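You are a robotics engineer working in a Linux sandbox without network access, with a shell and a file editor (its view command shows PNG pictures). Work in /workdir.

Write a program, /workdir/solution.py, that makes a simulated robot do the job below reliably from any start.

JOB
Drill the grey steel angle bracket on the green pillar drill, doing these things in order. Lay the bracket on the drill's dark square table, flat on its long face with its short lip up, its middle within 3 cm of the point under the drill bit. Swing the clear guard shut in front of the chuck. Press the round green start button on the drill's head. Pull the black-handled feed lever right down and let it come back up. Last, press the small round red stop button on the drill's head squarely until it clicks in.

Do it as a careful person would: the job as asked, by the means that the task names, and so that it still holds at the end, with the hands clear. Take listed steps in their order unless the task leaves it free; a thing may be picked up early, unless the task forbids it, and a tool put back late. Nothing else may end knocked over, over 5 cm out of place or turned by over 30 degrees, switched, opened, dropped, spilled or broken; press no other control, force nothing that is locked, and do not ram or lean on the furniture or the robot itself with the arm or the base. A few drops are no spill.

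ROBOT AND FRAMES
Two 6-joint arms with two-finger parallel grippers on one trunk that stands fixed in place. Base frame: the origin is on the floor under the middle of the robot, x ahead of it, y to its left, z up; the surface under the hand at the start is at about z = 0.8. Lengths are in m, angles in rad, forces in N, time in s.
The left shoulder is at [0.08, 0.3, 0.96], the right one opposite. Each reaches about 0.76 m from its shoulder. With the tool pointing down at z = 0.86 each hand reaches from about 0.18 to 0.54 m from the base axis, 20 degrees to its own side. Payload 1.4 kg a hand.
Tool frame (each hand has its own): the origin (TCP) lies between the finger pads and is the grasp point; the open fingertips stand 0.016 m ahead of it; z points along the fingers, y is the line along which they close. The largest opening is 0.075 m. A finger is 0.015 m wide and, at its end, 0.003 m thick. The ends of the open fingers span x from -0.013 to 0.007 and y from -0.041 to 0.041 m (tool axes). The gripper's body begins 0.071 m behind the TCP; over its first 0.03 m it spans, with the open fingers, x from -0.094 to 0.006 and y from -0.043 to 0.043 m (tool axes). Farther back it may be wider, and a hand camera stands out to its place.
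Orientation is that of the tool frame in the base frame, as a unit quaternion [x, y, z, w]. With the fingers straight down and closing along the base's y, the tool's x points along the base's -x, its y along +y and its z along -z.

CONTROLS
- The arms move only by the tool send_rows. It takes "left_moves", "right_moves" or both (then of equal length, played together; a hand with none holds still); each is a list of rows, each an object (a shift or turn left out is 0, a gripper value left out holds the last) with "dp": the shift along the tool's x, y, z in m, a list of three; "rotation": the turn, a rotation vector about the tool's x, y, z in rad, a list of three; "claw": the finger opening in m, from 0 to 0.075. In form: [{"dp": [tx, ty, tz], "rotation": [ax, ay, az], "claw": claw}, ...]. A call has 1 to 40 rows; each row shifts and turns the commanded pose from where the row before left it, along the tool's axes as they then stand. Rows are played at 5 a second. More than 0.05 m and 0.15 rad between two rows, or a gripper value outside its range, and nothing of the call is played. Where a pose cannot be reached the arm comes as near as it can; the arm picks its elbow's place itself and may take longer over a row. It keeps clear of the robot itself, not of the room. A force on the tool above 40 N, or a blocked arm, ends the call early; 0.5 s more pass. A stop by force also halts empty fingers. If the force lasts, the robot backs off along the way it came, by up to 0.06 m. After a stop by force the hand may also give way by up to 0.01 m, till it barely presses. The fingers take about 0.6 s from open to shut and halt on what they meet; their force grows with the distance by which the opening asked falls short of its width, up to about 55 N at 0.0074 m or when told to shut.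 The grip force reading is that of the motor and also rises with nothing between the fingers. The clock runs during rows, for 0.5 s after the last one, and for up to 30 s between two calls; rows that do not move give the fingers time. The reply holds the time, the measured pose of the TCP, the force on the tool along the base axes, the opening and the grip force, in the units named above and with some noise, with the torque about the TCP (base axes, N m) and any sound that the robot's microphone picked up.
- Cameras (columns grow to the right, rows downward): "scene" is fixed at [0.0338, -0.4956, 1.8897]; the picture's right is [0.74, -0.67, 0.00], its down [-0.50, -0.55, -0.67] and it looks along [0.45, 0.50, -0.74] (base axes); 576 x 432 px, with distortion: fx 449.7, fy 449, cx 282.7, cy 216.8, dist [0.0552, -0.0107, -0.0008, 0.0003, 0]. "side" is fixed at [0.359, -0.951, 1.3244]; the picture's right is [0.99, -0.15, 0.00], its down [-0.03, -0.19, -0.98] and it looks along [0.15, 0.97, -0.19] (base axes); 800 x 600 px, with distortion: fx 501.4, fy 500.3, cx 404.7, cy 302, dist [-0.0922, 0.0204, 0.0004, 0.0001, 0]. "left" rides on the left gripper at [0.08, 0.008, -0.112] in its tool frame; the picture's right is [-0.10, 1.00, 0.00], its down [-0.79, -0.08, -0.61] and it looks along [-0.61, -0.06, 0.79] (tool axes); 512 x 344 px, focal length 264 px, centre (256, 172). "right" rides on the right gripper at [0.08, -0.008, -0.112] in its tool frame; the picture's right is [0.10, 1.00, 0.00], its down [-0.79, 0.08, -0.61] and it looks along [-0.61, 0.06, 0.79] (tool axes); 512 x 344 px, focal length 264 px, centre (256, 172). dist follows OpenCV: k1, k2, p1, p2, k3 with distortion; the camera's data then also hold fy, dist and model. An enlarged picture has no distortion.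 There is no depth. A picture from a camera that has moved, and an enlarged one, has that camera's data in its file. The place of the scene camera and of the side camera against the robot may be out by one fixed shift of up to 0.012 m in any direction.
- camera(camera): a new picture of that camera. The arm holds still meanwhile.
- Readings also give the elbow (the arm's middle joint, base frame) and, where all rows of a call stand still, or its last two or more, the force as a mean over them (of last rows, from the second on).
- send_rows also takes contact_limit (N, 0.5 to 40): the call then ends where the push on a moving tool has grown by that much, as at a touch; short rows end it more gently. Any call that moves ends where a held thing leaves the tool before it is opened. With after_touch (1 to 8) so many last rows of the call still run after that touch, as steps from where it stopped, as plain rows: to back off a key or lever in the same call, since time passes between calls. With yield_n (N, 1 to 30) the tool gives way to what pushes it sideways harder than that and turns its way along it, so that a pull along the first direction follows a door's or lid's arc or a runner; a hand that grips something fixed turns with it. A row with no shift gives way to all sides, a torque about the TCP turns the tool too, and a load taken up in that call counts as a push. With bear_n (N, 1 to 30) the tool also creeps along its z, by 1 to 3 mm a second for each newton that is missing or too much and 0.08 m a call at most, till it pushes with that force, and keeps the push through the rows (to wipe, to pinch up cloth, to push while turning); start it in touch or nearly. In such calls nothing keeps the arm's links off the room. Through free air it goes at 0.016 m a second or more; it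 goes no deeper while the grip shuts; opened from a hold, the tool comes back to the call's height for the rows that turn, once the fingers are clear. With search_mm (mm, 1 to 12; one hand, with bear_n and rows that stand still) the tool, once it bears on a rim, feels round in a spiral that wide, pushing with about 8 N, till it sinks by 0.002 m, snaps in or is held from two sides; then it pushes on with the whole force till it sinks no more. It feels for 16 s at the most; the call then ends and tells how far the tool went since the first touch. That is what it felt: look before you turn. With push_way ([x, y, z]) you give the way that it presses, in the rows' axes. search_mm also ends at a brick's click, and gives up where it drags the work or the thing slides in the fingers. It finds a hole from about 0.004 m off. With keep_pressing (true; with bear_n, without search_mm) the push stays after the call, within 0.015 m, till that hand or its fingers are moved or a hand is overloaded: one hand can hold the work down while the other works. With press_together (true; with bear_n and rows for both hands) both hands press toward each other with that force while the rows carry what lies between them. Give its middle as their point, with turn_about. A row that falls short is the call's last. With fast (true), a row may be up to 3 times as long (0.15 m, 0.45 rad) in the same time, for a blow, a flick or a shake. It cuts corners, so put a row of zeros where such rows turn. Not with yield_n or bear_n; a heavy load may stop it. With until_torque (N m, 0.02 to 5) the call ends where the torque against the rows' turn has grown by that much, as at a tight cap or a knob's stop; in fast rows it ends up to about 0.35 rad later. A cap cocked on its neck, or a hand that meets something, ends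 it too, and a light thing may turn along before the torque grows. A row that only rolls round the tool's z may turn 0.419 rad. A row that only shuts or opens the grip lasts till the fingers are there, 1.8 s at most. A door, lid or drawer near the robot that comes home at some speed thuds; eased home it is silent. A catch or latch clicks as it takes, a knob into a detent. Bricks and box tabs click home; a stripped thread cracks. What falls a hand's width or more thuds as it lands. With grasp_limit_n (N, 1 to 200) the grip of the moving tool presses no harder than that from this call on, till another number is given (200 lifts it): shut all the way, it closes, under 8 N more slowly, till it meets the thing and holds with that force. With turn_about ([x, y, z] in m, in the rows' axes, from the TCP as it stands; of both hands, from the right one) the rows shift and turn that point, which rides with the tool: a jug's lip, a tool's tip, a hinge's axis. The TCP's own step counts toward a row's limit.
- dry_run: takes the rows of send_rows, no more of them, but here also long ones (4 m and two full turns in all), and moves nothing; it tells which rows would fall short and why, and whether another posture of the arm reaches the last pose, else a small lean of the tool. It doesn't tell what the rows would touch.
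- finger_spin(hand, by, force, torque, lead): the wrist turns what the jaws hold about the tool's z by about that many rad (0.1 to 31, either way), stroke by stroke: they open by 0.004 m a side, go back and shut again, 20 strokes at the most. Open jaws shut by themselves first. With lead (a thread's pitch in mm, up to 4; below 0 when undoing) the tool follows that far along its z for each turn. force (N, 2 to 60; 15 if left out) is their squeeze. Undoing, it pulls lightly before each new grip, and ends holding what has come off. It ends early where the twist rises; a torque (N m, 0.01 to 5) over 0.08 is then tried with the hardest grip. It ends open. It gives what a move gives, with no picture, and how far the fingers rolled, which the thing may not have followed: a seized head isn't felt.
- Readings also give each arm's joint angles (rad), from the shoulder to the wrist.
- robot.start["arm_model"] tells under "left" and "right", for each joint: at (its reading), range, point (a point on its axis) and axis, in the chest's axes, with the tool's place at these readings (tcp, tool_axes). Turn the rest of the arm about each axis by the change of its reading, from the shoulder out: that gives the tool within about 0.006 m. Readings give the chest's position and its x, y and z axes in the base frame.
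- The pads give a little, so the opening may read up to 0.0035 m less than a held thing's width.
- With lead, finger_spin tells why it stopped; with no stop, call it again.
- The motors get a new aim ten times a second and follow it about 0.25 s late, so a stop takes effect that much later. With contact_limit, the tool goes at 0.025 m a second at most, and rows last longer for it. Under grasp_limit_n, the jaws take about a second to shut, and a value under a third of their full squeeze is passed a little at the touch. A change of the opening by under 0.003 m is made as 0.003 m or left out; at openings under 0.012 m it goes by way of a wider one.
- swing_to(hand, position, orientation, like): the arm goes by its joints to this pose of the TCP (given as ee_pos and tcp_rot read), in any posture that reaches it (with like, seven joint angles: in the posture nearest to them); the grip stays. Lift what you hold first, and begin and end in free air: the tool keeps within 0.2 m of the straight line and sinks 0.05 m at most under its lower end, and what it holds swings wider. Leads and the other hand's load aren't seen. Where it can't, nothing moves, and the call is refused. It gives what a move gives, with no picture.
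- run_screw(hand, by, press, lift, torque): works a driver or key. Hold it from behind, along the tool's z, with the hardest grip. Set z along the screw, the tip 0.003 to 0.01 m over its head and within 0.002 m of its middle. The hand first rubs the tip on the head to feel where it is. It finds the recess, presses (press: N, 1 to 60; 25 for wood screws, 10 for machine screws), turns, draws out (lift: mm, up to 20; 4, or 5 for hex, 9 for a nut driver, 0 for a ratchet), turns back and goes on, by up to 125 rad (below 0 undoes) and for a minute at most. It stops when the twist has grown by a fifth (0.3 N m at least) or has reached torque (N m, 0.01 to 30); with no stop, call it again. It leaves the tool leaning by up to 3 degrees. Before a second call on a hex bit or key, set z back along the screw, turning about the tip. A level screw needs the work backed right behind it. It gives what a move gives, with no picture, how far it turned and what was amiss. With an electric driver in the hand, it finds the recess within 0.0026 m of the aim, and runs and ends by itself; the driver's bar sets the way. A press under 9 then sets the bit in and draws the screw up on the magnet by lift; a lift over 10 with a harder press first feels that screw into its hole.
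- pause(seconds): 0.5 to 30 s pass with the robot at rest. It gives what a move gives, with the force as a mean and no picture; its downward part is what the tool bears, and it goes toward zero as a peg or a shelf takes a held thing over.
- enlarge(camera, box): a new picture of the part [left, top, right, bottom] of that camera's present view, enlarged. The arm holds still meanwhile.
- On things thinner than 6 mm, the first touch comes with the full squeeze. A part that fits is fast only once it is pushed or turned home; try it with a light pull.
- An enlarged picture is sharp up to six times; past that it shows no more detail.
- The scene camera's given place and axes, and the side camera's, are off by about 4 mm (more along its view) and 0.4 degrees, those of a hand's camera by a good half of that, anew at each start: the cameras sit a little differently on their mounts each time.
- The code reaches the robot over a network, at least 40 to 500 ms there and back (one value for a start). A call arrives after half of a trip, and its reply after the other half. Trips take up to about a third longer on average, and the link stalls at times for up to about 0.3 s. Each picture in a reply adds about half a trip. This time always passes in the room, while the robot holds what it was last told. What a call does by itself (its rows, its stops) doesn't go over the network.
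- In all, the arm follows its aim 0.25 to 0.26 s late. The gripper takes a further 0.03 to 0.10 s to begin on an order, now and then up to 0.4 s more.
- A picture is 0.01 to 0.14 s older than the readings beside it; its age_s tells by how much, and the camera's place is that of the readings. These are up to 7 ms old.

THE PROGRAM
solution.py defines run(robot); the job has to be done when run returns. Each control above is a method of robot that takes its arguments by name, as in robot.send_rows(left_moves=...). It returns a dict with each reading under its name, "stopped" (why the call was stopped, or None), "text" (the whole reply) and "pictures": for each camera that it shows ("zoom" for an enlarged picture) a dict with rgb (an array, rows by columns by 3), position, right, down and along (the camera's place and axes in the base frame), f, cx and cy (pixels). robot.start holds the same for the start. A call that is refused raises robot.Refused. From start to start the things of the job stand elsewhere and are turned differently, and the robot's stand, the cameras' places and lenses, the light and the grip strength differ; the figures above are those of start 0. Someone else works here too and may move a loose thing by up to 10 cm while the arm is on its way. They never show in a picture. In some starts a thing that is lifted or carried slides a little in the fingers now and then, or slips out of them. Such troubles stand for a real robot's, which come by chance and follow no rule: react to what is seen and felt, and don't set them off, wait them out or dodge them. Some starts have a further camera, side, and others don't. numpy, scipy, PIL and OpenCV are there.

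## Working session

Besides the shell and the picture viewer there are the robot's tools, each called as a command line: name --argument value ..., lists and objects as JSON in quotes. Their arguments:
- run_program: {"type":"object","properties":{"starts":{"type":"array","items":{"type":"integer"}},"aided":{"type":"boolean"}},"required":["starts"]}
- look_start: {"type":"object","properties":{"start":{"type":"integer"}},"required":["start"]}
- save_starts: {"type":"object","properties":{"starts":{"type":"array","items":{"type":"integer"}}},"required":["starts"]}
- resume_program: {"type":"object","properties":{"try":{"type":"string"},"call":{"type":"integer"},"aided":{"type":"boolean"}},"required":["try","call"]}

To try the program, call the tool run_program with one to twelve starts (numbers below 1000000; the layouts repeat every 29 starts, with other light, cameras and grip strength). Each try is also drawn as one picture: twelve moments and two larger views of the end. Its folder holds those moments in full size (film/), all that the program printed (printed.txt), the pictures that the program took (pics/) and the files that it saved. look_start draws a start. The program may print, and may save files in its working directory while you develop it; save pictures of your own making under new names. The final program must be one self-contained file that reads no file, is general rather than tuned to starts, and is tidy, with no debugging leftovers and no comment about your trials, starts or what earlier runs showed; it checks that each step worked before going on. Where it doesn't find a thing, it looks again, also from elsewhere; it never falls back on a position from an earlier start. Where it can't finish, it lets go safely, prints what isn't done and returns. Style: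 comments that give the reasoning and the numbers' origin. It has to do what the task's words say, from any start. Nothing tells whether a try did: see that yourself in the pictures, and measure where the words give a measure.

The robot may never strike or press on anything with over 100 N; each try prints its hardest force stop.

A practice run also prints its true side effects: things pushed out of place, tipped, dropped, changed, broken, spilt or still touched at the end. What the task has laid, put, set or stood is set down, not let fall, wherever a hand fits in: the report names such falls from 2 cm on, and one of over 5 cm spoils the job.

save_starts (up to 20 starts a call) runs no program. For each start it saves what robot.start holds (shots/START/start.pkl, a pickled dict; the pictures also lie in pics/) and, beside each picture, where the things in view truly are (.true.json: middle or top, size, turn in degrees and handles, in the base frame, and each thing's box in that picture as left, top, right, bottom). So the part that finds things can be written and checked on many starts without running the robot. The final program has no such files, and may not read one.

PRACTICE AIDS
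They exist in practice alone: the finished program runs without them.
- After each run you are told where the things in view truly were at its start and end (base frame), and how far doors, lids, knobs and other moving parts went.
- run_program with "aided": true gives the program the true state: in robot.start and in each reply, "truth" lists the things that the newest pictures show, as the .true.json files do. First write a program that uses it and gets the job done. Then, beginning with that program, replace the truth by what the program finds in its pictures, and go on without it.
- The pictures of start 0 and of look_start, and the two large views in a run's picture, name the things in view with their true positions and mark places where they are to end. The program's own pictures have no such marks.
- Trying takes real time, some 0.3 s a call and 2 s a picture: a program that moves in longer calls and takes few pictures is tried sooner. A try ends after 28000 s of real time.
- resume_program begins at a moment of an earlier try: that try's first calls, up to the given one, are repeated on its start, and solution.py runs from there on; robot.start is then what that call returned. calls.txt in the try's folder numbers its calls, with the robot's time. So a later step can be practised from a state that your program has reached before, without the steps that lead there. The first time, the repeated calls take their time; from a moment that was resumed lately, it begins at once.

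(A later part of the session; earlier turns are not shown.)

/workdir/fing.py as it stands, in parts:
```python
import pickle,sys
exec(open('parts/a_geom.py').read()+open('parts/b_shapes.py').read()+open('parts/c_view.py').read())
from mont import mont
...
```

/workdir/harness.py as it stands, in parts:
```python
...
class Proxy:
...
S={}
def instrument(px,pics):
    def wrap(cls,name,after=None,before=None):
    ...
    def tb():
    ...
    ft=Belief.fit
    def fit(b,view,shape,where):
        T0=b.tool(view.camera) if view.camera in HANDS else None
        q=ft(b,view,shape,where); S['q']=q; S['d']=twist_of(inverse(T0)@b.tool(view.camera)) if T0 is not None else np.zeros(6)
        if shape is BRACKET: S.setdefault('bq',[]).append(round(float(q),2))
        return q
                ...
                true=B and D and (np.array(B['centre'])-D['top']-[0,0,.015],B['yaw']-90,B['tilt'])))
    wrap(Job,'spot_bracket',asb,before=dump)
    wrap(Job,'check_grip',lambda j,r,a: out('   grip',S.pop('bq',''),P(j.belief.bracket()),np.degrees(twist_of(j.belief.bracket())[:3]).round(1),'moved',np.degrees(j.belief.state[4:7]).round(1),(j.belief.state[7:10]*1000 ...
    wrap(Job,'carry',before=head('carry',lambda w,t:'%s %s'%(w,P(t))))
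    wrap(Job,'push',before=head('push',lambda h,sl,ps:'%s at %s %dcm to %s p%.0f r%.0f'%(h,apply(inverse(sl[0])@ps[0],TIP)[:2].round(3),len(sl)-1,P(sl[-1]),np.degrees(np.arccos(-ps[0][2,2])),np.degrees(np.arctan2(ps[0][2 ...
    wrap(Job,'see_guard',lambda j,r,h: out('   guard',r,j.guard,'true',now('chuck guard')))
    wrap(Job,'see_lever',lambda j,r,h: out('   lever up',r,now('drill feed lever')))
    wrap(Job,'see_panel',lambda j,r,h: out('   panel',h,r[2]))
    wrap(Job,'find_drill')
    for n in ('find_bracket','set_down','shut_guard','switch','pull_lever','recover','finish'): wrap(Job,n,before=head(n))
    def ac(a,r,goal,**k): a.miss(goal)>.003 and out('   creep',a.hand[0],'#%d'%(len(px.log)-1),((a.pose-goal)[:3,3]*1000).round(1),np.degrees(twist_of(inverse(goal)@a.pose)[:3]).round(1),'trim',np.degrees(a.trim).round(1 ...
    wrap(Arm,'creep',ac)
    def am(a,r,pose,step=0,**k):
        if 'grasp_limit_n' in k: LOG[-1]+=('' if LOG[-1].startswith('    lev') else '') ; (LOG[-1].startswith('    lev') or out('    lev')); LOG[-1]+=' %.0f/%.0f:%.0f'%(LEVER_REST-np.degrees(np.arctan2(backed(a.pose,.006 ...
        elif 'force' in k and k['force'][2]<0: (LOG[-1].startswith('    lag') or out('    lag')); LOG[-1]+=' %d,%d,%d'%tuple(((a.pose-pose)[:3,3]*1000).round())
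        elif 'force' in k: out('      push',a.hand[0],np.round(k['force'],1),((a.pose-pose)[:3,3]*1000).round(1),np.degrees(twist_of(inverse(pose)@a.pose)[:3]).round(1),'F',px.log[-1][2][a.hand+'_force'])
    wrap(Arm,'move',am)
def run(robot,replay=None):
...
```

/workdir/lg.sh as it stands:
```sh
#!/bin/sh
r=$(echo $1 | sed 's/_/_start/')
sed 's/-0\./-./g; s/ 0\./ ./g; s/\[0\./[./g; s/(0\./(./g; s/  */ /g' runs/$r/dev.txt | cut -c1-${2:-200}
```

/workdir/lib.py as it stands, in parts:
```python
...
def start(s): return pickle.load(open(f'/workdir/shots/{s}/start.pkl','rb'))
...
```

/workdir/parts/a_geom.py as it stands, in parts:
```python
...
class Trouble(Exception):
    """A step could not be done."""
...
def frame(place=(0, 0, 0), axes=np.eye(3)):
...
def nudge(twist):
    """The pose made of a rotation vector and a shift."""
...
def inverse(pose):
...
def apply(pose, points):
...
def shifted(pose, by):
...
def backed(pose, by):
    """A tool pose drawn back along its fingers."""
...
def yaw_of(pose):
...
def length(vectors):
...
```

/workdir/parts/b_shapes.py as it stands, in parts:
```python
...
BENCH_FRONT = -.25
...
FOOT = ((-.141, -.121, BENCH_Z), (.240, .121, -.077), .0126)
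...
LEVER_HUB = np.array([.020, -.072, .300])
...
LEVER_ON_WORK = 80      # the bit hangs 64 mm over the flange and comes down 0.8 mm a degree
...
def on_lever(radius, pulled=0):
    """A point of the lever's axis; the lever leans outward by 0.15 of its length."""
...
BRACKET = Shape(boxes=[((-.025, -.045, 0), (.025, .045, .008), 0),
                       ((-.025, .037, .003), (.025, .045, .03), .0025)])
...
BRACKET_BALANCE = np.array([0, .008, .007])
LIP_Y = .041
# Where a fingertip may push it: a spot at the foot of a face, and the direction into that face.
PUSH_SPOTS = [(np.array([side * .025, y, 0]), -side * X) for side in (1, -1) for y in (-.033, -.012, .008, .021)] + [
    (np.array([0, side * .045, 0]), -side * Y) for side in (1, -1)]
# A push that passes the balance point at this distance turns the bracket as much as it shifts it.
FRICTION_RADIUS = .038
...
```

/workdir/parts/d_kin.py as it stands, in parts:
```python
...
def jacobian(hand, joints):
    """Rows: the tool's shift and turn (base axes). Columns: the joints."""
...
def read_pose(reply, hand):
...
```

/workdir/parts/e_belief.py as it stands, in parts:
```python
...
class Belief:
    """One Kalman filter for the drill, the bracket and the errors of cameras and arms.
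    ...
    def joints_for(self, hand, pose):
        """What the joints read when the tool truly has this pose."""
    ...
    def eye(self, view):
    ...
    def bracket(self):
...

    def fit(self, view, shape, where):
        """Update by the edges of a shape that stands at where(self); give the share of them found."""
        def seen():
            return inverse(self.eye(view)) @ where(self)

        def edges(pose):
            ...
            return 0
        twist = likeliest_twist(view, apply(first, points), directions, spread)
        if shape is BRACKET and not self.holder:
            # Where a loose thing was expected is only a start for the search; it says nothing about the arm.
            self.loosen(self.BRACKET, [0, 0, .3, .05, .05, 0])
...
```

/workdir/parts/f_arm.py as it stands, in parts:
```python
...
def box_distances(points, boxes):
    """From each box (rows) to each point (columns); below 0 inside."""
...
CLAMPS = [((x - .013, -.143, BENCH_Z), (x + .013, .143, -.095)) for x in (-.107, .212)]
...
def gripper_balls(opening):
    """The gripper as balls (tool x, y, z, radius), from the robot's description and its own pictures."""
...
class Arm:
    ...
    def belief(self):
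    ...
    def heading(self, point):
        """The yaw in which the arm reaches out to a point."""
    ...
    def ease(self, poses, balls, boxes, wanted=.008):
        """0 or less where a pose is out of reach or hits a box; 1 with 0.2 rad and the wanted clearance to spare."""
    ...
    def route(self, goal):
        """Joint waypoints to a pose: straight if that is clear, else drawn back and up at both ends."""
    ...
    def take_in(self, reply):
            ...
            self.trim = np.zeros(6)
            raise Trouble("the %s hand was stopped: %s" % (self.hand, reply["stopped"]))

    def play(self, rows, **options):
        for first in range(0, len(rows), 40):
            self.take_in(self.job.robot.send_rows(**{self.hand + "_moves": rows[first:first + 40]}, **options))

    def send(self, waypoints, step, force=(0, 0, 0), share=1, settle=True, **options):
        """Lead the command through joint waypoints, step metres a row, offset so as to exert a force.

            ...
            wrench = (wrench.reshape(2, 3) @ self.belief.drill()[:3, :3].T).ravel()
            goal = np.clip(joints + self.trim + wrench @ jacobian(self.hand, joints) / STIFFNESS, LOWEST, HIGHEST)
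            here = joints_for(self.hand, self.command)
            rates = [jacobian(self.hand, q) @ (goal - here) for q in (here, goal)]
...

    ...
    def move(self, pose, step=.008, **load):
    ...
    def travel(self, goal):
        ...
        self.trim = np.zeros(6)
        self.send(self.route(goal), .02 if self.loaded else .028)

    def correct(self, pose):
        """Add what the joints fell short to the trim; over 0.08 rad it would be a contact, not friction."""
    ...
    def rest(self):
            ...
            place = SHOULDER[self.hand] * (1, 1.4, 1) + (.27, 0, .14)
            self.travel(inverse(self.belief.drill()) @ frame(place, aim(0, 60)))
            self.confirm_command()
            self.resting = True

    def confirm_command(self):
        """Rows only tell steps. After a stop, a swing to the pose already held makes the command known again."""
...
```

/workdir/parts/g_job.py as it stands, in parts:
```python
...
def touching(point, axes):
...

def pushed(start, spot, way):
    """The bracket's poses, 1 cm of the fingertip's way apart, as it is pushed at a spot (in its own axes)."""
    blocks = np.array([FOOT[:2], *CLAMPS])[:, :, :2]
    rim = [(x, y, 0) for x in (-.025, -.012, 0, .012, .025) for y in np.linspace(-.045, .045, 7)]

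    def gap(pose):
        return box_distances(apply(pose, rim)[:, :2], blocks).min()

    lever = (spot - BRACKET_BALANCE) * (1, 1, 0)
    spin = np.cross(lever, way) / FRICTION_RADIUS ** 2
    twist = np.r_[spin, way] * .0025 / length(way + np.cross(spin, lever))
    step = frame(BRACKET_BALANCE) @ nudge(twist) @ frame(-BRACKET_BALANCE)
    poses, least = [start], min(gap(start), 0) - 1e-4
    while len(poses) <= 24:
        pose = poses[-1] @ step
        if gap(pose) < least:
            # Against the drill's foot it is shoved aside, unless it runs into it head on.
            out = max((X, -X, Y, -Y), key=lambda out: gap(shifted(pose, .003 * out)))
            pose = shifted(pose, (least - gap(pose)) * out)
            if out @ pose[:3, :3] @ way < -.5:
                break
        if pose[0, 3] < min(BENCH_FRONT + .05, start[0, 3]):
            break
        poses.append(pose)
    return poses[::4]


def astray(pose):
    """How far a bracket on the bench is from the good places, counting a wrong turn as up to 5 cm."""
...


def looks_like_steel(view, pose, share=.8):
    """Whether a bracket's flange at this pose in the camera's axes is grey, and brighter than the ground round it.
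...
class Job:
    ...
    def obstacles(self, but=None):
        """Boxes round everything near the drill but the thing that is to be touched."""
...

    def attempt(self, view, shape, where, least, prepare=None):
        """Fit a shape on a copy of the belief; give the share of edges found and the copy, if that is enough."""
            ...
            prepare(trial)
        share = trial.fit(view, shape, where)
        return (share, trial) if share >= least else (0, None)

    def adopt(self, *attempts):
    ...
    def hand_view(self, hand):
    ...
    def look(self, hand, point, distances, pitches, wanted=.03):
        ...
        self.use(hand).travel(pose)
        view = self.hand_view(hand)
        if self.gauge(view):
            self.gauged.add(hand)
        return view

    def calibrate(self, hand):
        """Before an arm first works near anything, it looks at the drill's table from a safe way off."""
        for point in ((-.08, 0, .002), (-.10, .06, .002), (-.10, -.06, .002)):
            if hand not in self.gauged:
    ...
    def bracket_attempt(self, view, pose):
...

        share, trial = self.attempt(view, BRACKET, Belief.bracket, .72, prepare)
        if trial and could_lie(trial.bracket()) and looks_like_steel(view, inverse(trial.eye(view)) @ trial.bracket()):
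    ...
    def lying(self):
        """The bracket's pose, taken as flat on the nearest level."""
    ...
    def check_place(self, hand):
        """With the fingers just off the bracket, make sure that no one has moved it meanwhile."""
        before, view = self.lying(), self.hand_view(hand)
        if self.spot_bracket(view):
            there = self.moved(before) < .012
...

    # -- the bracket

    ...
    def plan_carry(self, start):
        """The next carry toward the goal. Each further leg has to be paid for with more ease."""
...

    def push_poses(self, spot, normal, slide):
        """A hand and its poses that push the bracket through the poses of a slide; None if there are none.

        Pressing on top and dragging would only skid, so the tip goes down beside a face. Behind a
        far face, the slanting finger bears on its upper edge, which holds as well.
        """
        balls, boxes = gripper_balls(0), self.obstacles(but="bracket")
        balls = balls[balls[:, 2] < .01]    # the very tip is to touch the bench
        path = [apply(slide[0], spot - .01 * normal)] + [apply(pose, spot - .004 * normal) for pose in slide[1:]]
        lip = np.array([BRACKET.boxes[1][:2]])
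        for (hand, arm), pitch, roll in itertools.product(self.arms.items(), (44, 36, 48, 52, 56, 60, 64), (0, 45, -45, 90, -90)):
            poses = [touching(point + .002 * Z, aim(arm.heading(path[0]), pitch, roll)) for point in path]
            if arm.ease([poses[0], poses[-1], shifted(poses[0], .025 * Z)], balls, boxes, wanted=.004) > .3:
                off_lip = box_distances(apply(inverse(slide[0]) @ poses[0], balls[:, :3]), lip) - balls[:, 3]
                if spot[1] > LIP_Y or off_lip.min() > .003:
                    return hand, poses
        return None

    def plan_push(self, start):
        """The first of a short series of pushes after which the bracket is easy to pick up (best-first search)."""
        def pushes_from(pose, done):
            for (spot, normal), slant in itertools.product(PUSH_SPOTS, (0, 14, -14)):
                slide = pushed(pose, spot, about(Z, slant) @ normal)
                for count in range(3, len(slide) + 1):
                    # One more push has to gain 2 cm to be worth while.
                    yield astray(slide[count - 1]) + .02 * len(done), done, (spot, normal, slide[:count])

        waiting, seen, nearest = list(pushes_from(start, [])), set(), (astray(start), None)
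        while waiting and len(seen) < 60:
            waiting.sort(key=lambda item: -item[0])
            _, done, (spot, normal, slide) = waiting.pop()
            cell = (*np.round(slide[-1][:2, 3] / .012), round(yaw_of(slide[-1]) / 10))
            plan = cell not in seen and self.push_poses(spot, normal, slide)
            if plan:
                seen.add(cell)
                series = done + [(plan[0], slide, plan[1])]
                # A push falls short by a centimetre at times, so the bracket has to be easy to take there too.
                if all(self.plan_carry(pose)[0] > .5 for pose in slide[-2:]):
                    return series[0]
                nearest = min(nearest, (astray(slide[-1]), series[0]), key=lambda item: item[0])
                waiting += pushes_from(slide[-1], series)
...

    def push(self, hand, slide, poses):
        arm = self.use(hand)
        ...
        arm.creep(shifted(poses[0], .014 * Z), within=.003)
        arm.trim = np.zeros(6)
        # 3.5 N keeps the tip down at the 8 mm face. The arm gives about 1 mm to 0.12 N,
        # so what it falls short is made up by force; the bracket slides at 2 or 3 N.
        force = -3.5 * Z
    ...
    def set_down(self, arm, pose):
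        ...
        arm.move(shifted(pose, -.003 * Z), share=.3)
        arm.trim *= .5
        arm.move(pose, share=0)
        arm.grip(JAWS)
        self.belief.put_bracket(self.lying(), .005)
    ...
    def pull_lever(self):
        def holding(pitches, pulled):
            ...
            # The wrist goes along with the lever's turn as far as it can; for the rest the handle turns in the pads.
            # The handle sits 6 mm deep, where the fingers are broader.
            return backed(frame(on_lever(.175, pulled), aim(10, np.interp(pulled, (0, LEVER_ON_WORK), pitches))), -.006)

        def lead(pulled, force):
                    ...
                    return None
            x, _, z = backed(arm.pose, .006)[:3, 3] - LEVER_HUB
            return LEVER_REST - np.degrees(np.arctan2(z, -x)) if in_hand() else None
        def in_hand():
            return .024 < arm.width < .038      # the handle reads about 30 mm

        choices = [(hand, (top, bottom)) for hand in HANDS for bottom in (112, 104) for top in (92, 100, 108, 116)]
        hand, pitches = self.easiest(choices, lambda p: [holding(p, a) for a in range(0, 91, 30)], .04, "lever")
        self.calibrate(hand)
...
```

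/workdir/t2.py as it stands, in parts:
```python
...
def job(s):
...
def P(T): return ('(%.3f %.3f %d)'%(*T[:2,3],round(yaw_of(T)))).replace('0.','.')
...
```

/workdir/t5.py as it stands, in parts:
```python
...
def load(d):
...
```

```bash
cd /workdir && python3 - <<'E'
def edit(p,*pairs):
    s=open(p).read()
    for a,b in pairs:
        assert s.count(a)==1,(p,a,s.count(a)); s=s.replace(a,b)
    open(p,'w').write(s)
open('ed.py','w').write('''def edit(p,*pairs):
    p='/workdir/parts/'+p; s=open(p).read()
    for a,b in pairs:
        assert s.count(a)==1,(p,a,s.count(a)); s=s.replace(a,b)
    open(p,'w').write(s)
def swap(p,a,b,new):
    p='/workdir/parts/'+p; s=open(p).read(); i=s.index(a); j=s.index(b,i+1); open(p,'w').write(s[:i]+new+s[j:])
''')
from ed import *
edit('f_arm.py',
('''            raise Trouble("the %s hand was stopped: %s" % (self.hand, reply["stopped"]))
''','''            raise Trouble("the %s hand was stopped: %s" % (self.hand, reply["stopped"]))
        if "out of reach" in reply["text"]:
            # The robot then keeps the place, and takes the turn that it has got to for its command.
            self.command, self.command_sure = frame(self.command[:3, 3], read_pose(reply, self.hand)[:3, :3]), False
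'''),
('''            goal = np.clip(joints + self.trim + wrench @ jacobian(self.hand, joints) / STIFFNESS, LOWEST, HIGHEST)
''','''            goal = joints + self.trim + wrench @ jacobian(self.hand, joints) / STIFFNESS
            # Where the elbow would be too straight, shoulder and wrist go along with it, to keep the height.
            goal = np.clip(goal + max(LOWEST[2] - goal[2], 0) * np.array([0, -.49, 1, -.51, 0, 0]), LOWEST, HIGHEST)
'''),
('''        self.send(self.route(goal), .02 if self.loaded else .028)
''','''        self.send(self.route(goal), .02 if self.loaded else .028)
        self.confirm_command()
'''),
('''aim(0, 60)))
            self.confirm_command()
''','''aim(0, 60)))
'''))
edit('e_belief.py',
('def fit(self, view, shape, where):','def fit(self, view, shape, where, loose=False):'),
('        if shape is BRACKET and not self.holder:\n','        if loose:\n'))
edit('g_job.py',
('def attempt(self, view, shape, where, least, prepare=None):','def attempt(self, view, shape, where, least, prepare=None, loose=False):'),
('trial.fit(view, shape, where)','trial.fit(view, shape, where, loose)'),
('Belief.bracket, .72, prepare)','Belief.bracket, .72, prepare, loose=True)'),
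('''        arm.trim *= .5
        arm.move(pose, share=0)
''','''        arm.trim = np.zeros(6)
        arm.move(frame(arm.pose[:3, 3], pose[:3, :3]), share=0)
'''),
('''            # The handle sits 6 mm deep, where the fingers are broader.
            return backed(frame(on_lever(.175, pulled), aim(10, np.interp(pulled, (0, LEVER_ON_WORK), pitches))), -.006)
''','''            # It is held near its end: farther in, the fingertips would catch on the belt cover.
            return frame(on_lever(.177, pulled), aim(10, np.interp(pulled, (0, LEVER_ON_WORK), pitches)))
'''),
('x, _, z = backed(arm.pose, .006)[:3, 3] - LEVER_HUB','x, _, z = arm.pose[:3, 3] - LEVER_HUB'),
('.024 < arm.width < .038','.024 < arm.width < .035'),
('range(0, 91, 30)], .04, "lever")','range(0, 91, 30)], .055, "lever")'),
)
swap('g_job.py','        before, view = self.lying(), self.hand_view(hand)\n','    # -- the bracket','''        view = self.hand_view(hand)
        seen = inverse(self.belief.eye(view)) @ self.belief.bracket()
        # The fingers may hide too much of its outline; then its colour has to do, if the flange's top shows at all.
        if not (self.adopt(self.attempt(view, BRACKET, Belief.bracket, .72))
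                or inverse(seen)[2, 3] < .03 or looks_like_steel(view, seen)):
            raise Trouble("the bracket has been moved")

''')
swap('g_job.py','def pushed(','def astray(','''def pushed(start, spot, way):
    """The bracket's poses, 1 cm of the fingertip's way apart, as it is pushed at a spot (in its own axes)."""
    blocks = np.array([FOOT[:2], *CLAMPS])[:, :, :2]
    rim = [(x, y, 0) for x in (-.025, -.012, 0, .012, .025) for y in np.linspace(-.045, .045, 7)]

    def gap(pose):
        return box_distances(apply(pose, rim)[:, :2], blocks).min()

    lever = (spot - BRACKET_BALANCE) * (1, 1, 0)
    spin = np.cross(lever, way) / FRICTION_RADIUS ** 2
    twist = np.r_[spin, way] * .005 / length(way + np.cross(spin, lever))
    step = frame(BRACKET_BALANCE) @ nudge(twist) @ frame(-BRACKET_BALANCE)
    poses, least = [start], min(gap(start), 0) - 1e-4
    while len(poses) <= 14:
        pose = poses[-1] @ step
        if gap(pose) < least:
            # Against the drill's foot it is shoved aside, unless it runs into it head on.
            out = max((X, -X, Y, -Y), key=lambda out: gap(shifted(pose, .005 * out)))
            pose = shifted(pose, (least - gap(pose)) * out)
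            if out @ pose[:3, :3] @ way < -.5:
                break
        if pose[0, 3] < min(BENCH_FRONT + .05, start[0, 3]):
            break
        poses.append(pose)
    return poses[::2]


''')
swap('g_job.py','    def push_poses(','    def push(self','''    def push_poses(self, spot, normal, slide):
        """A hand and its poses that push the bracket through the poses of a slide; None if there are none.

        Pressing on top and dragging would only skid, so the tip goes down beside a face. Behind a
        far face, the slanting finger bears on its upper edge, which holds as well.
        """
        balls, boxes = gripper_balls(0), self.obstacles(but="bracket")
        balls = balls[balls[:, 2] < .01]    # the very tip is to touch the bench
        path = [apply(slide[0], spot - .009 * normal)] + [apply(pose, spot - .004 * normal) for pose in slide[1:]]
        lip = np.array([BRACKET.boxes[1][:2]])
        for least, pitch, roll, (hand, arm) in itertools.product(
                (.5, 0), (44, 36, 50, 56, 61), (0, 45, -45, 90, -90), self.arms.items()):
            axes = aim(arm.heading(path[0]), pitch, roll)
            ends = [touching(point + .002 * Z, axes) for point in (path[0], path[-1], path[0] + .02 * Z)]
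            if arm.ease(ends, balls, boxes, wanted=.004) > least:
                off_lip = box_distances(apply(inverse(slide[0]) @ ends[0], balls[:, :3]), lip) - balls[:, 3]
                if spot[1] > LIP_Y or off_lip.min() > .003:
                    return hand, [touching(point + .002 * Z, axes) for point in path]
        return None

    def plan_push(self, start):
        """The first of a short series of pushes after which the bracket is easy to pick up (best-first search)."""
        def pushes_from(pose, done):
            for spot, normal in PUSH_SPOTS:
                slide = pushed(pose, spot, normal)
                if len(slide) > 2 and self.push_poses(spot, normal, slide[:3]):
                    # One more push has to gain 2 cm to be worth while.
                    yield from ((astray(slide[count - 1]) + .02 * len(done), done, spot, normal, slide[:count])
                                for count in range(3, len(slide) + 1))

        waiting, seen, nearest = list(pushes_from(start, [])), set(), (astray(start), None)
        while waiting and len(seen) < 40:
            waiting.sort(key=lambda item: -item[0])
            _, done, spot, normal, slide = waiting.pop()
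            cell = (*np.round(slide[-1][:2, 3] / .012), round(yaw_of(slide[-1]) / 10))
            plan = cell not in seen and self.push_poses(spot, normal, slide)
            if plan:
                seen.add(cell)
                series = done + [(plan[0], slide, plan[1])]
                # A push falls short by a centimetre at times, so the bracket has to be easy to take there too.
                if all(self.plan_carry(pose)[0] > .5 for pose in slide[-2:]):
                    return series[0]
                nearest = min(nearest, (astray(slide[-1]), series[0]), key=lambda item: item[0])
                waiting += pushes_from(slide[-1], series)
        if nearest[1] is None:
            raise Trouble("the bracket lies where no hand can take or push it")
        return nearest[1]

''')
edit('b_shapes.py',('for y in (-.033, -.012, .008, .021)]','for y in (-.036, -.02, -.005, .008, .021)]'))
s=open('harness.py').read()
s=s.replace('def fit(b,view,shape,where):','def fit(b,view,shape,where,loose=False):').replace('q=ft(b,view,shape,where)','q=ft(b,view,shape,where,loose)').replace('backed(a.pose,.006)','a.pose')
s=s.replace("    wrap(Job,'find_drill')\n","""    def acp(j,r,h): out('   place',S.pop('bq',''),P(j.belief.bracket()),tb())
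    wrap(Job,'check_place',acp)
""")
open('harness.py','w').write(s)
E
OMP_NUM_THREADS=1 timeout 550 python3 t2.py; cat > t8.py <<'E'
from t2 import *
for s in (0,1,2,3,4,5,6,7,8,9,10,17,28):
    j,B=job(s); j.guard=0
    def holding(pitches,pulled): return frame(on_lever(.177, pulled), aim(10, np.interp(pulled, (0, LEVER_ON_WORK), pitches)))
    print(s,j.belief.state[:2],[(h[0],top,bottom,round(j.arms[h].ease([holding((top,bottom),a) for a in range(0,91,30)],gripper_balls(.055),j.obstacles('lever')),2)) for h in HANDS for bottom in (112,) for top in (84,92,100,108,116)])
E
python3 t8.py | sort -k2 | uniq -f1 | sed "s/np.float64//g; s/[()',]//g"
```

```text
1 (-.029 -.176 0) PUSHr 0,54 7cm p44 r90 (-.029 -.246 0) r0/50 1.0T l0/74 1.0G 0s
3 (.104 -.230 0) PUSHr 34,8 7cm p56 r90 (.034 -.230 0) r0/50 1.0T l0/74 1.0G 0s
12 (-.058 -.172 0) PUSHr -33,-36 2cm p44 r0 (-.048 -.171 14) PUSHr 34,21 7cm p44 r45 (-.097 -.202 46) r0/50 1.0T l0/74 1.0G 1s
15 (-.036 -.177 0) PUSHr 0,53 7cm p44 r90 (-.036 -.247 0) r0/50 1.0T l0/74 1.0G 0s
22 (.098 -.229 0) PUSHr 34,8 7cm p56 r90 (.028 -.229 0) r0/50 1.0T l0/74 1.0G 0s
24 (-.141 -.165 0) PUSHr 33,21 4cm p44 r90 (-.173 -.169 18) l0/74 1.0G 0s
26 (-.089 -.186 0) PUSHr 34,20 7cm p44 r0 (-.143 -.202 32) r0/74 0.5G 0s
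28 (.112 -.170 0) PUSHr 34,-19 4cm p61 r90 (.084 -.172 -27) PUSHr 34,20 7cm p56 r90 (.029 -.168 4) PUSHr 33,7 7cm p44 r90 (-.040 -.173 4) PUSHr 0,53 7cm p44 r90 (-.035 -.243 4) l0/50 1.0T l0/74 1.0G 2s
6 [ 0.65 -0.05] [r 84 112 -1.25 r 92 112 0.86 r 100 112 0.86 r 108 112 0.86 r 116 112 0.86 l 84 112 -1.25 l 92 112 -1.25 l 100 112 -1.25 l 108 112 -1.25 l 116 112 -1.25]
28 [0.6 0.2] [r 84 112 -1.25 r 92 112 -1.25 r 100 112 -1.25 r 108 112 0.2 r 116 112 1 l 84 112 -1.25 l 92 112 -0.18 l 100 112 -0.18 l 108 112 -0.18 l 116 112 -0.18]
10 [0.65 0.  ] [r 84 112 -1.25 r 92 112 0.78 r 100 112 0.9 r 108 112 0.9 r 116 112 0.9 l 84 112 -1.25 l 92 112 -1.25 l 100 112 -1.25 l 108 112 -1.25 l 116 112 -1.25]
0 [0.65 0.05] [r 84 112 -1.25 r 92 112 -1.25 r 100 112 0.98 r 108 112 0.98 r 116 112 0.98 l 84 112 -1.25 l 92 112 -1.25 l 100 112 -1.25 l 108 112 -1.25 l 116 112 -1.25]
17 [0.7  0.05] [r 84 112 -1.25 r 92 112 -1.25 r 100 112 -1.25 r 108 112 1 r 116 112 1 l 84 112 -1.25 l 92 112 -1.25 l 100 112 -1.25 l 108 112 -1.25 l 116 112 -1.25]
1 [0.7 0. ] [r 84 112 -1.25 r 92 112 -1.25 r 100 112 1 r 108 112 1 r 116 112 1 l 84 112 -1.25 l 92 112 -1.25 l 100 112 -1.25 l 108 112 -1.25 l 116 112 -1.25]
```

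```bash
cd /workdir && python3 - <<'E'
from ed import *
edit('g_job.py',
('''        balls = balls[balls[:, 2] < .01]    # the very tip is to touch the bench
''','''        balls[:, 2] = np.minimum(balls[:, 2], .007)     # the very tip is to touch the bench
'''),
('if spot[1] > LIP_Y or off_lip.min() > .003:','if off_lip.min() > .003:'))
swap('b_shapes.py','PUSH_SPOTS =','# A push that','''PUSH_SPOTS = [(np.array([side * .025, y, 0]), -side * X) for side in (1, -1) for y in (-.036, -.02, -.005, .008, .021)]
PUSH_SPOTS += [(np.array([0, -.045, 0]), Y)]
''')
E
OMP_NUM_THREADS=1 timeout 550 python3 t2.py
```

```text
1 (-.029 -.176 0) PUSHr 34,20 7cm p44 r0 (-.083 -.190 32) PUSHr 34,8 7cm p44 r0 (-.143 -.227 32) r0/66 1.0T l0/74 1.0G 0s
3 (.104 -.230 0) PUSHr 34,8 7cm p56 r90 (.034 -.230 0) r0/50 1.0T l0/74 1.0G 0s
12 (-.058 -.172 0) PUSHr -33,-36 2cm p44 r0 (-.048 -.171 14) PUSHr 34,21 7cm p44 r45 (-.097 -.202 46) r0/50 1.0T l0/74 1.0G 1s
15 (-.036 -.177 0) PUSHr 34,20 2cm p44 r0 (-.052 -.178 9) PUSHr 33,7 7cm p44 r0 (-.121 -.193 9) PUSHr 33,8 5cm p44 r0 (-.171 -.200 9) l0/74 1.0G 0s
22 (.098 -.229 0) PUSHr 34,8 7cm p56 r90 (.028 -.229 0) r0/50 1.0T l0/74 1.0G 0s
24 (-.141 -.165 0) PUSHr 34,20 4cm p61 r90 (-.173 -.169 18) l0/74 1.0G 0s
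26 (-.089 -.186 0) PUSHr 34,20 7cm p44 r0 (-.143 -.202 32) r0/74 0.5G 0s
28 (.112 -.170 0) PUSHr 34,-19 4cm p61 r90 (.084 -.172 -27) PUSHr 34,20 7cm p56 r90 (.029 -.168 4) PUSHr 33,20 7cm p50 r45 (-.024 -.187 36) l0/46 0.8T l0/74 1.0G 2s
```

run_program --starts '[28,24,12,22]' --aided true

```text
start 28: the program ran to its end; ended at 189 s after 86 calls; force stops 1, the hardest at 40 N; side effects: none; picture: runs/022_start28/film.png
truly, at the start (base frame, m): engine bracket middle [0.712, 0.03, 0.815], turned 90.0 degrees; drill table top [0.6, 0.2, 0.92], turned -90.0 degrees; chuck guard middle [0.583, 0.317, 1.076], turned to 90.0 degrees (shut 0.0, open 100.0); pillar drill start button middle [0.526, 0.228, 1.25], slid to -0.0 (shut 0.0, open 0.004); drill feed lever middle [0.541, 0.111, 1.305], turned to -0.0 degrees (shut 0.0, open 100.0); pillar drill stop button middle [0.526, 0.172, 1.25], slid to -0.0 (shut 0.0, open 0.004); wire wheel start button middle [0.531, -0.41, 0.86], slid to -0.0 (shut 0.0, open 0.004); wire wheel stop button middle [0.531, -0.465, 0.86], slid to -0.0 (shut 0.0, open 0.004); drill chuck middle [0.6, 0.2, 1.069], turned to 0.0 degrees (shut 0.0, open 360.0); wire brush wheel middle [0.62, -0.58, 0.96], turned to 0.0 degrees (shut 0.0, open 360.0); drill quill middle [0.6, 0.2, 1.143], slid to -0.0 (shut 0.0, open 0.08); hand tools drawer middle [0.553, 0.0, 0.659], slid to 0.0 (shut 0.0, open 0.359)
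truly, at the end (base frame, m): engine bracket middle [0.728, 0.031, 0.815], turned 96.0 degrees; drill table top [0.6, 0.2, 0.92], turned -90.0 degrees; chuck guard middle [0.583, 0.317, 1.076], turned to 90.0 degrees (shut 0.0, open 100.0); pillar drill start button middle [0.526, 0.228, 1.25], slid to -0.0 (shut 0.0, open 0.004); drill feed lever middle [0.541, 0.111, 1.305], turned to -0.0 degrees (shut 0.0, open 100.0); pillar drill stop button middle [0.526, 0.172, 1.25], slid to -0.0 (shut 0.0, open 0.004); wire wheel start button middle [0.531, -0.41, 0.86], slid to -0.0 (shut 0.0, open 0.004); wire wheel stop button middle [0.531, -0.465, 0.86], slid to -0.0 (shut 0.0, open 0.004); drill chuck middle [0.6, 0.2, 1.069], turned to 0.0 degrees (shut 0.0, open 360.0); drill quill middle [0.6, 0.2, 1.143], slid to -0.0 (shut 0.0, open 0.08); wire brush wheel middle [0.62, -0.58, 0.96], turned to 0.0 degrees (shut 0.0, open 360.0)
truly, parts that move: chuck guard turns from 0 (shut) to 100 (open) degrees: 90 at the start, 90 to 90 on the way, 90 at the end; pillar drill start button slides from 0 (shut) to 4 (open) mm: -0 at the start, -0 to -0 on the way, -0 at the end; drill feed lever turns from 0 (shut) to 100 (open) degrees: -0 at the start, -0 to -0 on the way, -0 at the end; pillar drill stop button slides from 0 (shut) to 4 (open) mm: -0 at the start, -0 to -0 on the way, -0 at the end; wire wheel start button slides from 0 (shut) to 4 (open) mm: -0 at the start, -0 to -0 on the way, -0 at the end; wire wheel stop button slides from 0 (shut) to 4 (open) mm: -0 at the start, -0 to -0 on the way, -0 at the end; drill chuck turns from 0 (shut) to 360 (open) degrees: 0 at the start, 0 to 0 on the way, 0 at the end; wire brush wheel turns from 0 (shut) to 360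 (open) degrees: 0 at the start, 0 to 0 on the way, 0 at the end
Trying again: something is in the way of the right hand
Trying again: the right hand was stopped: stopped in row 3 (right hand): the force on the tool passed its limit at 40 N (the readings are from after the stop); the commanded pose is now the measured one
Trying again: the bracket lies where no hand can take or push it
Trying again: the bracket lies where no hand can take or push it
Trying again: the bracket lies where no hand can take or push it
Trying again: the bracket lies where no hand can take or push it
Trying again: the bracket lies where no hand can take or push it
Trying again: the bracket lies where no hand can take or push it
Trying again: the bracket lies where no hand can take or push it
Trying again: the bracket lies where no hand can take or push it
Trying again: the bracket lies where no hand can take or push it
Trying again: the bracket lies where no hand can take or push it
Giving up: the bracket could not be brought under the bit
Not done: lay the bracket under the bit; shut the guard; start the drill; pull the feed lever; stop the drill; take the hands away
calls 87 t 188.8 cpu 38

start 24: the program ran to its end; ended at 302 s after 169 calls; force stops 0; side effects: none; picture: runs/022_start24/film.png
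truly, at the start (base frame, m): engine bracket middle [0.509, -0.165, 0.815], turned 90.0 degrees; drill table top [0.65, 0.0, 0.92], turned -90.0 degrees; chuck guard middle [0.633, 0.117, 1.076], turned to 90.0 degrees (shut 0.0, open 100.0); pillar drill start button middle [0.576, 0.028, 1.25], slid to -0.0 (shut 0.0, open 0.004); drill feed lever middle [0.591, -0.089, 1.305], turned to -0.0 degrees (shut 0.0, open 100.0); pillar drill stop button middle [0.576, -0.028, 1.25], slid to -0.0 (shut 0.0, open 0.004); hand tools drawer middle [0.603, -0.2, 0.659], slid to 0.0 (shut 0.0, open 0.359); wire wheel start button middle [0.581, -0.61, 0.86], slid to -0.0 (shut 0.0, open 0.004); pressed parts bin middle [0.67, 0.57, 0.84], turned -90.0 degrees; wire wheel stop button middle [0.581, -0.665, 0.86], slid to -0.0 (shut 0.0, open 0.004); drill chuck middle [0.65, 0.0, 1.069], turned to 0.0 degrees (shut 0.0, open 360.0)
truly, at the end (base frame, m): engine bracket middle [0.646, -0.002, 0.935], turned 91.0 degrees; drill table top [0.65, 0.0, 0.92], turned -90.0 degrees; chuck guard middle [0.614, 0.014, 1.076], turned to 0.0 degrees (shut 0.0, open 100.0); pillar drill start button middle [0.576, 0.028, 1.25], slid to -0.0 (shut 0.0, open 0.004); drill feed lever middle [0.591, -0.089, 1.305], turned to -0.0 degrees (shut 0.0, open 100.0); pillar drill stop button middle [0.576, -0.028, 1.25], slid to -0.0 (shut 0.0, open 0.004); wire wheel start button middle [0.581, -0.61, 0.86], slid to -0.0 (shut 0.0, open 0.004); wire wheel stop button middle [0.581, -0.665, 0.86], slid to -0.0 (shut 0.0, open 0.004)
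truly, parts that move: chuck guard turns from 0 (shut) to 100 (open) degrees: 90 at the start, 0 to 90 on the way, 0 at the end; pillar drill start button slides from 0 (shut) to 4 (open) mm: -0 at the start, -0 to 4 on the way, -0 at the end; drill feed lever turns from 0 (shut) to 100 (open) degrees: -0 at the start, -0 to 80.1 on the way, -0 at the end; pillar drill stop button slides from 0 (shut) to 4 (open) mm: -0 at the start, -0 to 4 on the way, -0 at the end; hand tools drawer slides from 0 (shut) to 359 (open) mm: 0 at the start, 0 to 0 on the way, 0 at the end; wire wheel start button slides from 0 (shut) to 4 (open) mm: -0 at the start, -0 to -0 on the way, -0 at the end; wire wheel stop button slides from 0 (shut) to 4 (open) mm: -0 at the start, -0 to -0 on the way, -0 at the end; drill chuck turns from 0 (shut) to 360 (open) degrees: 0 at the start, 0 to 308557 on the way, 308557 at the end
The bracket is drilled and the drill is stopped.
calls 170 t 301.8 cpu 17

start 12: the program ran to its end; ended at 427 s after 255 calls; force stops 0; side effects: none; picture: runs/022_start12/film.png
truly, at the start (base frame, m): engine bracket middle [0.642, -0.172, 0.815], turned 90.0 degrees; drill table top [0.7, 0.0, 0.92], turned -90.0 degrees; chuck guard middle [0.683, 0.117, 1.076], turned to 90.0 degrees (shut 0.0, open 100.0); pillar drill start button middle [0.626, 0.028, 1.25], slid to -0.0 (shut 0.0, open 0.004); drill feed lever middle [0.641, -0.089, 1.305], turned to -0.0 degrees (shut 0.0, open 100.0); pillar drill stop button middle [0.626, -0.028, 1.25], slid to -0.0 (shut 0.0, open 0.004); hand tools drawer middle [0.653, -0.2, 0.659], slid to 0.0 (shut 0.0, open 0.359); wire wheel start button middle [0.631, -0.61, 0.86], slid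 to -0.0 (shut 0.0, open 0.004); pressed parts bin middle [0.72, 0.57, 0.84], turned -90.0 degrees
truly, at the end (base frame, m): engine bracket middle [0.7, 0.0, 0.935], turned 95.0 degrees; drill table top [0.7, 0.0, 0.92], turned -90.0 degrees; chuck guard middle [0.664, 0.014, 1.076], turned to -0.0 degrees (shut 0.0, open 100.0); pillar drill start button middle [0.626, 0.028, 1.25], slid to -0.0 (shut 0.0, open 0.004); drill feed lever middle [0.641, -0.089, 1.305], turned to -0.0 degrees (shut 0.0, open 100.0); pillar drill stop button middle [0.626, -0.028, 1.25], slid to -0.0 (shut 0.0, open 0.004); wire wheel start button middle [0.631, -0.61, 0.86], slid to -0.0 (shut 0.0, open 0.004)
truly, parts that move: chuck guard turns from 0 (shut) to 100 (open) degrees: 90 at the start, -0 to 90 on the way, -0 at the end; pillar drill start button slides from 0 (shut) to 4 (open) mm: -0 at the start, -0 to 4 on the way, -0 at the end; drill feed lever turns from 0 (shut) to 100 (open) degrees: -0 at the start, -0 to 83.9 on the way, -0 at the end; pillar drill stop button slides from 0 (shut) to 4 (open) mm: -0 at the start, -0 to 4 on the way, -0 at the end; hand tools drawer slides from 0 (shut) to 359 (open) mm: 0 at the start, 0 to 0 on the way, 0 at the end; wire wheel start button slides from 0 (shut) to 4 (open) mm: -0 at the start, -0 to -0 on the way, -0 at the end; drill chuck turns from 0 (shut) to 360 (open) degrees: 0 at the start, 0 to 500615 on the way, 500615 at the end; drill quill slides from 0 (shut) to 80 (open) mm: -0 at the start, -0 to 67.1 on the way, -0 at the end
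Trying again: the lever did not come right down
The bracket is drilled and the drill is stopped.
calls 256 t 427.1 cpu 21

start 22: the program ran to its end; ended at 294 s after 195 calls; force stops 0; side effects: none; picture: runs/022_start22/film.png
truly, at the start (base frame, m): engine bracket middle [0.748, -0.179, 0.815], turned 90.0 degrees; drill table top [0.65, 0.05, 0.92], turned -90.0 degrees; chuck guard middle [0.633, 0.167, 1.076], turned to 90.0 degrees (shut 0.0, open 100.0); pillar drill start button middle [0.576, 0.078, 1.25], slid to -0.0 (shut 0.0, open 0.004); drill feed lever middle [0.591, -0.039, 1.305], turned to -0.0 degrees (shut 0.0, open 100.0); pillar drill stop button middle [0.576, 0.022, 1.25], slid to -0.0 (shut 0.0, open 0.004); hand tools drawer middle [0.603, -0.15, 0.659], slid to 0.0 (shut 0.0, open 0.359); drill chuck middle [0.65, 0.05, 1.069], turned to 0.0 degrees (shut 0.0, open 360.0); pressed parts bin middle [0.67, 0.62, 0.84], turned -90.0 degrees; drill quill middle [0.65, 0.05, 1.143], slid to -0.0 (shut 0.0, open 0.08)
truly, at the end (base frame, m): engine bracket middle [0.642, 0.052, 0.935], turned 90.0 degrees; drill table top [0.65, 0.05, 0.92], turned -90.0 degrees; chuck guard middle [0.614, 0.064, 1.076], turned to -0.0 degrees (shut 0.0, open 100.0); pillar drill start button middle [0.576, 0.078, 1.25], slid to -0.0 (shut 0.0, open 0.004); drill feed lever middle [0.591, -0.039, 1.305], turned to -0.0 degrees (shut 0.0, open 100.0); pillar drill stop button middle [0.576, 0.022, 1.25], slid to -0.0 (shut 0.0, open 0.004); wire wheel start button middle [0.581, -0.56, 0.86], slid to -0.0 (shut 0.0, open 0.004); wire wheel stop button middle [0.581, -0.615, 0.86], slid to -0.0 (shut 0.0, open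 0.004)
truly, parts that move: chuck guard turns from 0 (shut) to 100 (open) degrees: 90 at the start, -0 to 90 on the way, -0 at the end; pillar drill start button slides from 0 (shut) to 4 (open) mm: -0 at the start, -0 to 4 on the way, -0 at the end; drill feed lever turns from 0 (shut) to 100 (open) degrees: -0 at the start, -0 to 80.1 on the way, -0 at the end; pillar drill stop button slides from 0 (shut) to 4 (open) mm: -0 at the start, -0 to 3.7 on the way, -0 at the end; hand tools drawer slides from 0 (shut) to 359 (open) mm: 0 at the start, 0 to 0 on the way, 0 at the end; drill chuck turns from 0 (shut) to 360 (open) degrees: 0 at the start, 0 to 293174 on the way, 293174 at the end; drill quill slides from 0 (shut) to 80 (open) mm: -0 at the start, -0 to 64.1 on the way, -0 at the end; wire wheel start button slides from 0 (shut) to 4 (open) mm: -0 at the start, -0 to -0 on the way, -0 at the end
The bracket is drilled and the drill is stopped.
calls 196 t 293.9 cpu 19
```

```bash
cd /workdir && ./lg.sh 022_28 140 | grep -v 'gauge.*q.[89]' | head -32 | grep -v -E 'find_bracket|recover'; echo; ./lg.sh 022_12 330 | grep -E ' push r|lag|lev |!|place|grip|carry|PRINT|creep'; ./lg.sh 022_24 300 | grep -E ' push r.*at|lag|lev |place|grip|carry'; ./lg.sh 022_22 300 | grep -E ' push r.*at|lag|lev |place|grip|carry'
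```

```text
#6 t17 finish 
 gauge #7 scene q0.91 [. . .] [. . .]
 spot True [.83, .83, .83] (.112 -.170 -.120 y-0) true (.112 -.170 -.120 y0 t0)
 gauge #9 right q0.95 [-2.3 -2.4 -1.1] [-10. 20. -12.]
 gauge #11 right q0.82 [ .3 -.6 -.4] [ 3. -6. -2.]
 spot True [.98, .83] (.116 -.167 -.119 y-0) true (.112 -.170 -.120 y0 t0)
#11 t33 push right at [ .034 -.036] 3cm to (.097 -.172 -.120 y-21) p61 r90
 place [1.0] (.116 -.167 -.119 y-0) true (.112 -.170 -.120 y0 t0)
PRINT Trying again: something is in the way of the right hand
 gauge #26 right q0.87 [ .3 -. -.1] [ . -3. -1.]
 spot True [1.0, .88] (.112 -.170 -.120 y0) true (.112 -.170 -.120 y0 t0)
 gauge #28 right q0.87 [-.1 -.3 .1] [-2. 2. -1.]
 spot True [.98, .89] (.114 -.168 -.119 y-1) true (.112 -.170 -.120 y0 t0)
#28 t72 push right at [-.034 -.036] 2cm to (.122 -.171 -.120 y15) p50 r90
 place [1.0] (.114 -.168 -.119 y-0) true (.112 -.170 -.120 y0 t0)
 lag -4,-3,-2 -8,-1,-1
 ! 40 ['stopped in row 3 (right hand): the force on the tool passed its limit at 40 N (the readings are from after the']
PRINT Trying again: the right hand was stopped: stopped in row 3 (right hand): the force on the tool passed its limit at 40 N (the readings 
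 gauge #45 right q0.86 [ .2 . -. ] [-1. -2. -1.]
 spot True [1.0, .89] (.127 -.168 -.120 y6) true (.128 -.169 -.120 y6 t0)
PRINT Trying again: the bracket lies where no hand can take or push it
 gauge #49 right q0.94 [-. -.1 -.1] [ 1. 2. -1.]
 spot True [1.0, .9] (.127 -.169 -.120 y6) true (.128 -.169 -.120 y6 t0)
PRINT Trying again: the bracket lies where no hand can take or push it

#11 t30 push right at [-.034 -.036] 2cm to (-.048 -.171 -.120 y14) p44 r0
 place [.95] (-.059 -.172 -.119 y-0) true (-.058 -.172 -.120 y0 t0)
 lag -6,-1,-1 -12,1,-1 -4,1,-1 -1,0,0
#31 t59 push right at [.034 .021] 5cm to (-.086 -.189 -.120 y35) p44 r45
 place [.95] (-.047 -.170 -.119 y12) true (-.048 -.169 -.120 y13 t0)
 lag -2,-1,2 7,1,2 7,3,2 5,2,2 5,2,1 3,2,1 2,2,1
#56 t98 push right at [.034 .008] 7cm to (-.161 -.208 -.120 y22) p44 r0
 place [.98] (-.099 -.182 -.120 y22) true (-.096 -.182 -.120 y22 t0)
 lag -2,-1,2 9,4,2 6,4,2 4,2,2 4,1,1 3,0,1 3,1,1 2,1,1 2,1,1
#82 t137 carry ('right', 0, 74) (-.008 .000 .000 y0)
 place [.99] (-.166 -.211 -.119 y25) true (-.161 -.209 -.120 y25 t0)
 creep r #93 [3.6 1.2 2. ] [ .2 -1.4 -.2] trim [ .3 .7 -.3 -.1 -.4 .6]
 grip [1.0] (-.062 -.000 .057 y0) [ 1.2 -1.9 .1] moved [ .2 -.4 .2] [. . 1.] true (-.056 .001 .057 y0 t2)
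 ! 129 ['heard: click']
 creep r #146 [ 1.7 .6 -4.3] [ .4 -.1 -.3] trim [-.2 -.2 -.1 .2 .3 .3]
 push r [2. . .] [-2. -4.5 1.2] [ . -.3 .1] F [-6.6, -3.5, -4.1]
 ! 148 ['heard: click']
 push r [5. . .] [ .4 -5.5 1. ] [ .1 -.5 .2] F [-7.5, -2.7, -2.5]
 lev 5/4:2 9/9:2 13/13:2 18/17:3 22/21:3 26/25:3 29/29:4 33/32:4 36/35:4 40/38:5 43/42:6 49/47:6 53/52:6 57/56:6 62/60:6 67/66:7 73/72:6 79/77:6 83/82:6 87/84:6 90/84:7
 ! 188 ['stopped in row 1 (right hand): the held thing left the tool; the commanded pose is now the measured one']
PRINT Trying again: the lever did not come right down
 lev 4/3:2 7/6:3 11/10:3 14/14:4 18/17:4 23/22:4 27/26:4 31/30:5 35/34:5 38/36:5 41/39:6 46/44:7 52/49:7 56/54:7 62/60:7 68/66:7 74/72:6 79/77:6 82/80:6 86/84:6 89/84:7 92/84:7 95/84:8 101/84:9
 ! 231 ['stopped in row 3 (right hand): the held thing left the tool; the commanded pose is now the measured one']
 ! 249 ['heard: click']
 push r [2. . .] [ .4 -1.1 -8.5] [ .9 -.3 -.6] F [-8.7, -2.9, -3.5]
PRINT The bracket is drilled and the drill is stopped.
#11 t30 push right at [.034 .021] 4cm to (-.173 -.170 -.120 y18) p56 r90
 place [.97] (-.147 -.167 -.119 y-0) true (-.141 -.165 -.120 y0 t0)
 lag -1,-1,3 6,-3,3 6,-2,4 5,0,4 2,3,4 2,3,3
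#33 t71 carry ('right', 0, 74) (-.008 .000 .000 y0)
 place [.95] (-.185 -.164 -.120 y2) true (-.181 -.162 -.120 y3 t0)
 grip [1.0] (-.063 .008 .056 y0) [ 1.4 -5.3 .4] moved [-.3 -3.3 .1] [-1. -. -1.] true (-.061 .007 .056 y1 t5)
 lev 4/3:2 8/8:2 13/12:3 17/16:3 21/20:3 25/23:3 29/27:4 33/31:4 37/35:5 41/39:5 45/43:5 49/47:6 54/52:6 57/55:6 61/59:7 66/64:7 71/70:7 76/75:7 81/80:7 83/80:7 83/80:8 84/80:10 73/70:3 65/61:3 59/55:3 54/49:2 47/42:2 41/35:2 34/28:2 26/19:2
#13 t31 push right at [.034 .008] 7cm to (.027 -.231 -.120 y-0) p56 r90
 place [.99] (.097 -.231 -.119 y-0) true (.098 -.229 -.120 y0 t0)
 lag -1,0,3 3,-1,3 3,-1,3 3,0,3 3,0,3 3,1,3 2,1,3 2,1,2 2,1,2
#38 t69 carry ('right', 0, 50) (-.068 .000 .000 y20)
 place [.98] (.027 -.229 -.120 y-0) true (.028 -.228 -.120 y0 t0)
 grip [.98] (-.108 -.009 .076 y20) [ 1.4 -2. 20.2] moved [ . .2 -.1] [1. . .] true (-.107 -.009 .074 y20 t3)
#65 t108 carry ('right', 0, 74) (-.008 .000 .000 y0)
 place [.99] (-.067 .000 .001 y20) true (-.066 .000 .000 y20 t0)
 lev 4/4:2 8/8:2 12/12:3 16/16:3 20/20:3 24/24:4 29/28:4 33/33:4 37/36:4 41/40:5 45/45:5 49/48:5 53/52:6 57/56:6 61/60:7 65/64:7 70/68:7 74/72:7 78/77:8 82/80:8 82/80:8 83/80:10 83/80:12 73/70:3 65/62:3 59/56:2 53/50:2 46/44:2 39/36:2 32/28:2 24/20:2 15/12:1 7/3:1
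```

```bash
cd /workdir && cat > mvs.py <<'E'
import harness, lib, sys
from lib import *
a0,a1=int(sys.argv[2]),int(sys.argv[3])
L=pickle.load(open('runs/%s_start%s/calls.pkl'%tuple(sys.argv[1].split('_')),'rb'))[:a1+1]
mv=Arm.move
def move(a,pose,*x,**k):
    mv(a,pose,*x,**k); n=len(a.job.robot.log)-1
    if n>=a0: sys.stdout.write(' '.join(map(str,(n,apply(pose,TIP).round(3),((a.pose-pose)[:3,3]*1000).round(),'want',a.belief.joints_for(a.hand,pose)[1:4].round(2),'q',a.belief.joints[a.hand][1:4].round(2),'cmd',joints_for(a.hand,a.command)[1:4].round(2),L[n][2][a.hand+'_force'])))+'\n')
Arm.move=move
harness.run(None,L)
E
OMP_NUM_THREADS=1 python3 mvs.py 022_28 12 40 2>&1 | cut -c1-170 | head -30
```

```text
Giving up: 'job'
Not done: find the drill; lay the bracket under the bit; shut the guard; start the drill; pull the feed lever; stop the drill; take the hands away
['f_arm.py", line 172, in send', 'f_arm.py", line 146, in play', "AssertionError: (7, 'send_rows')"]
calls 7 t 17.0 cpu 4
```

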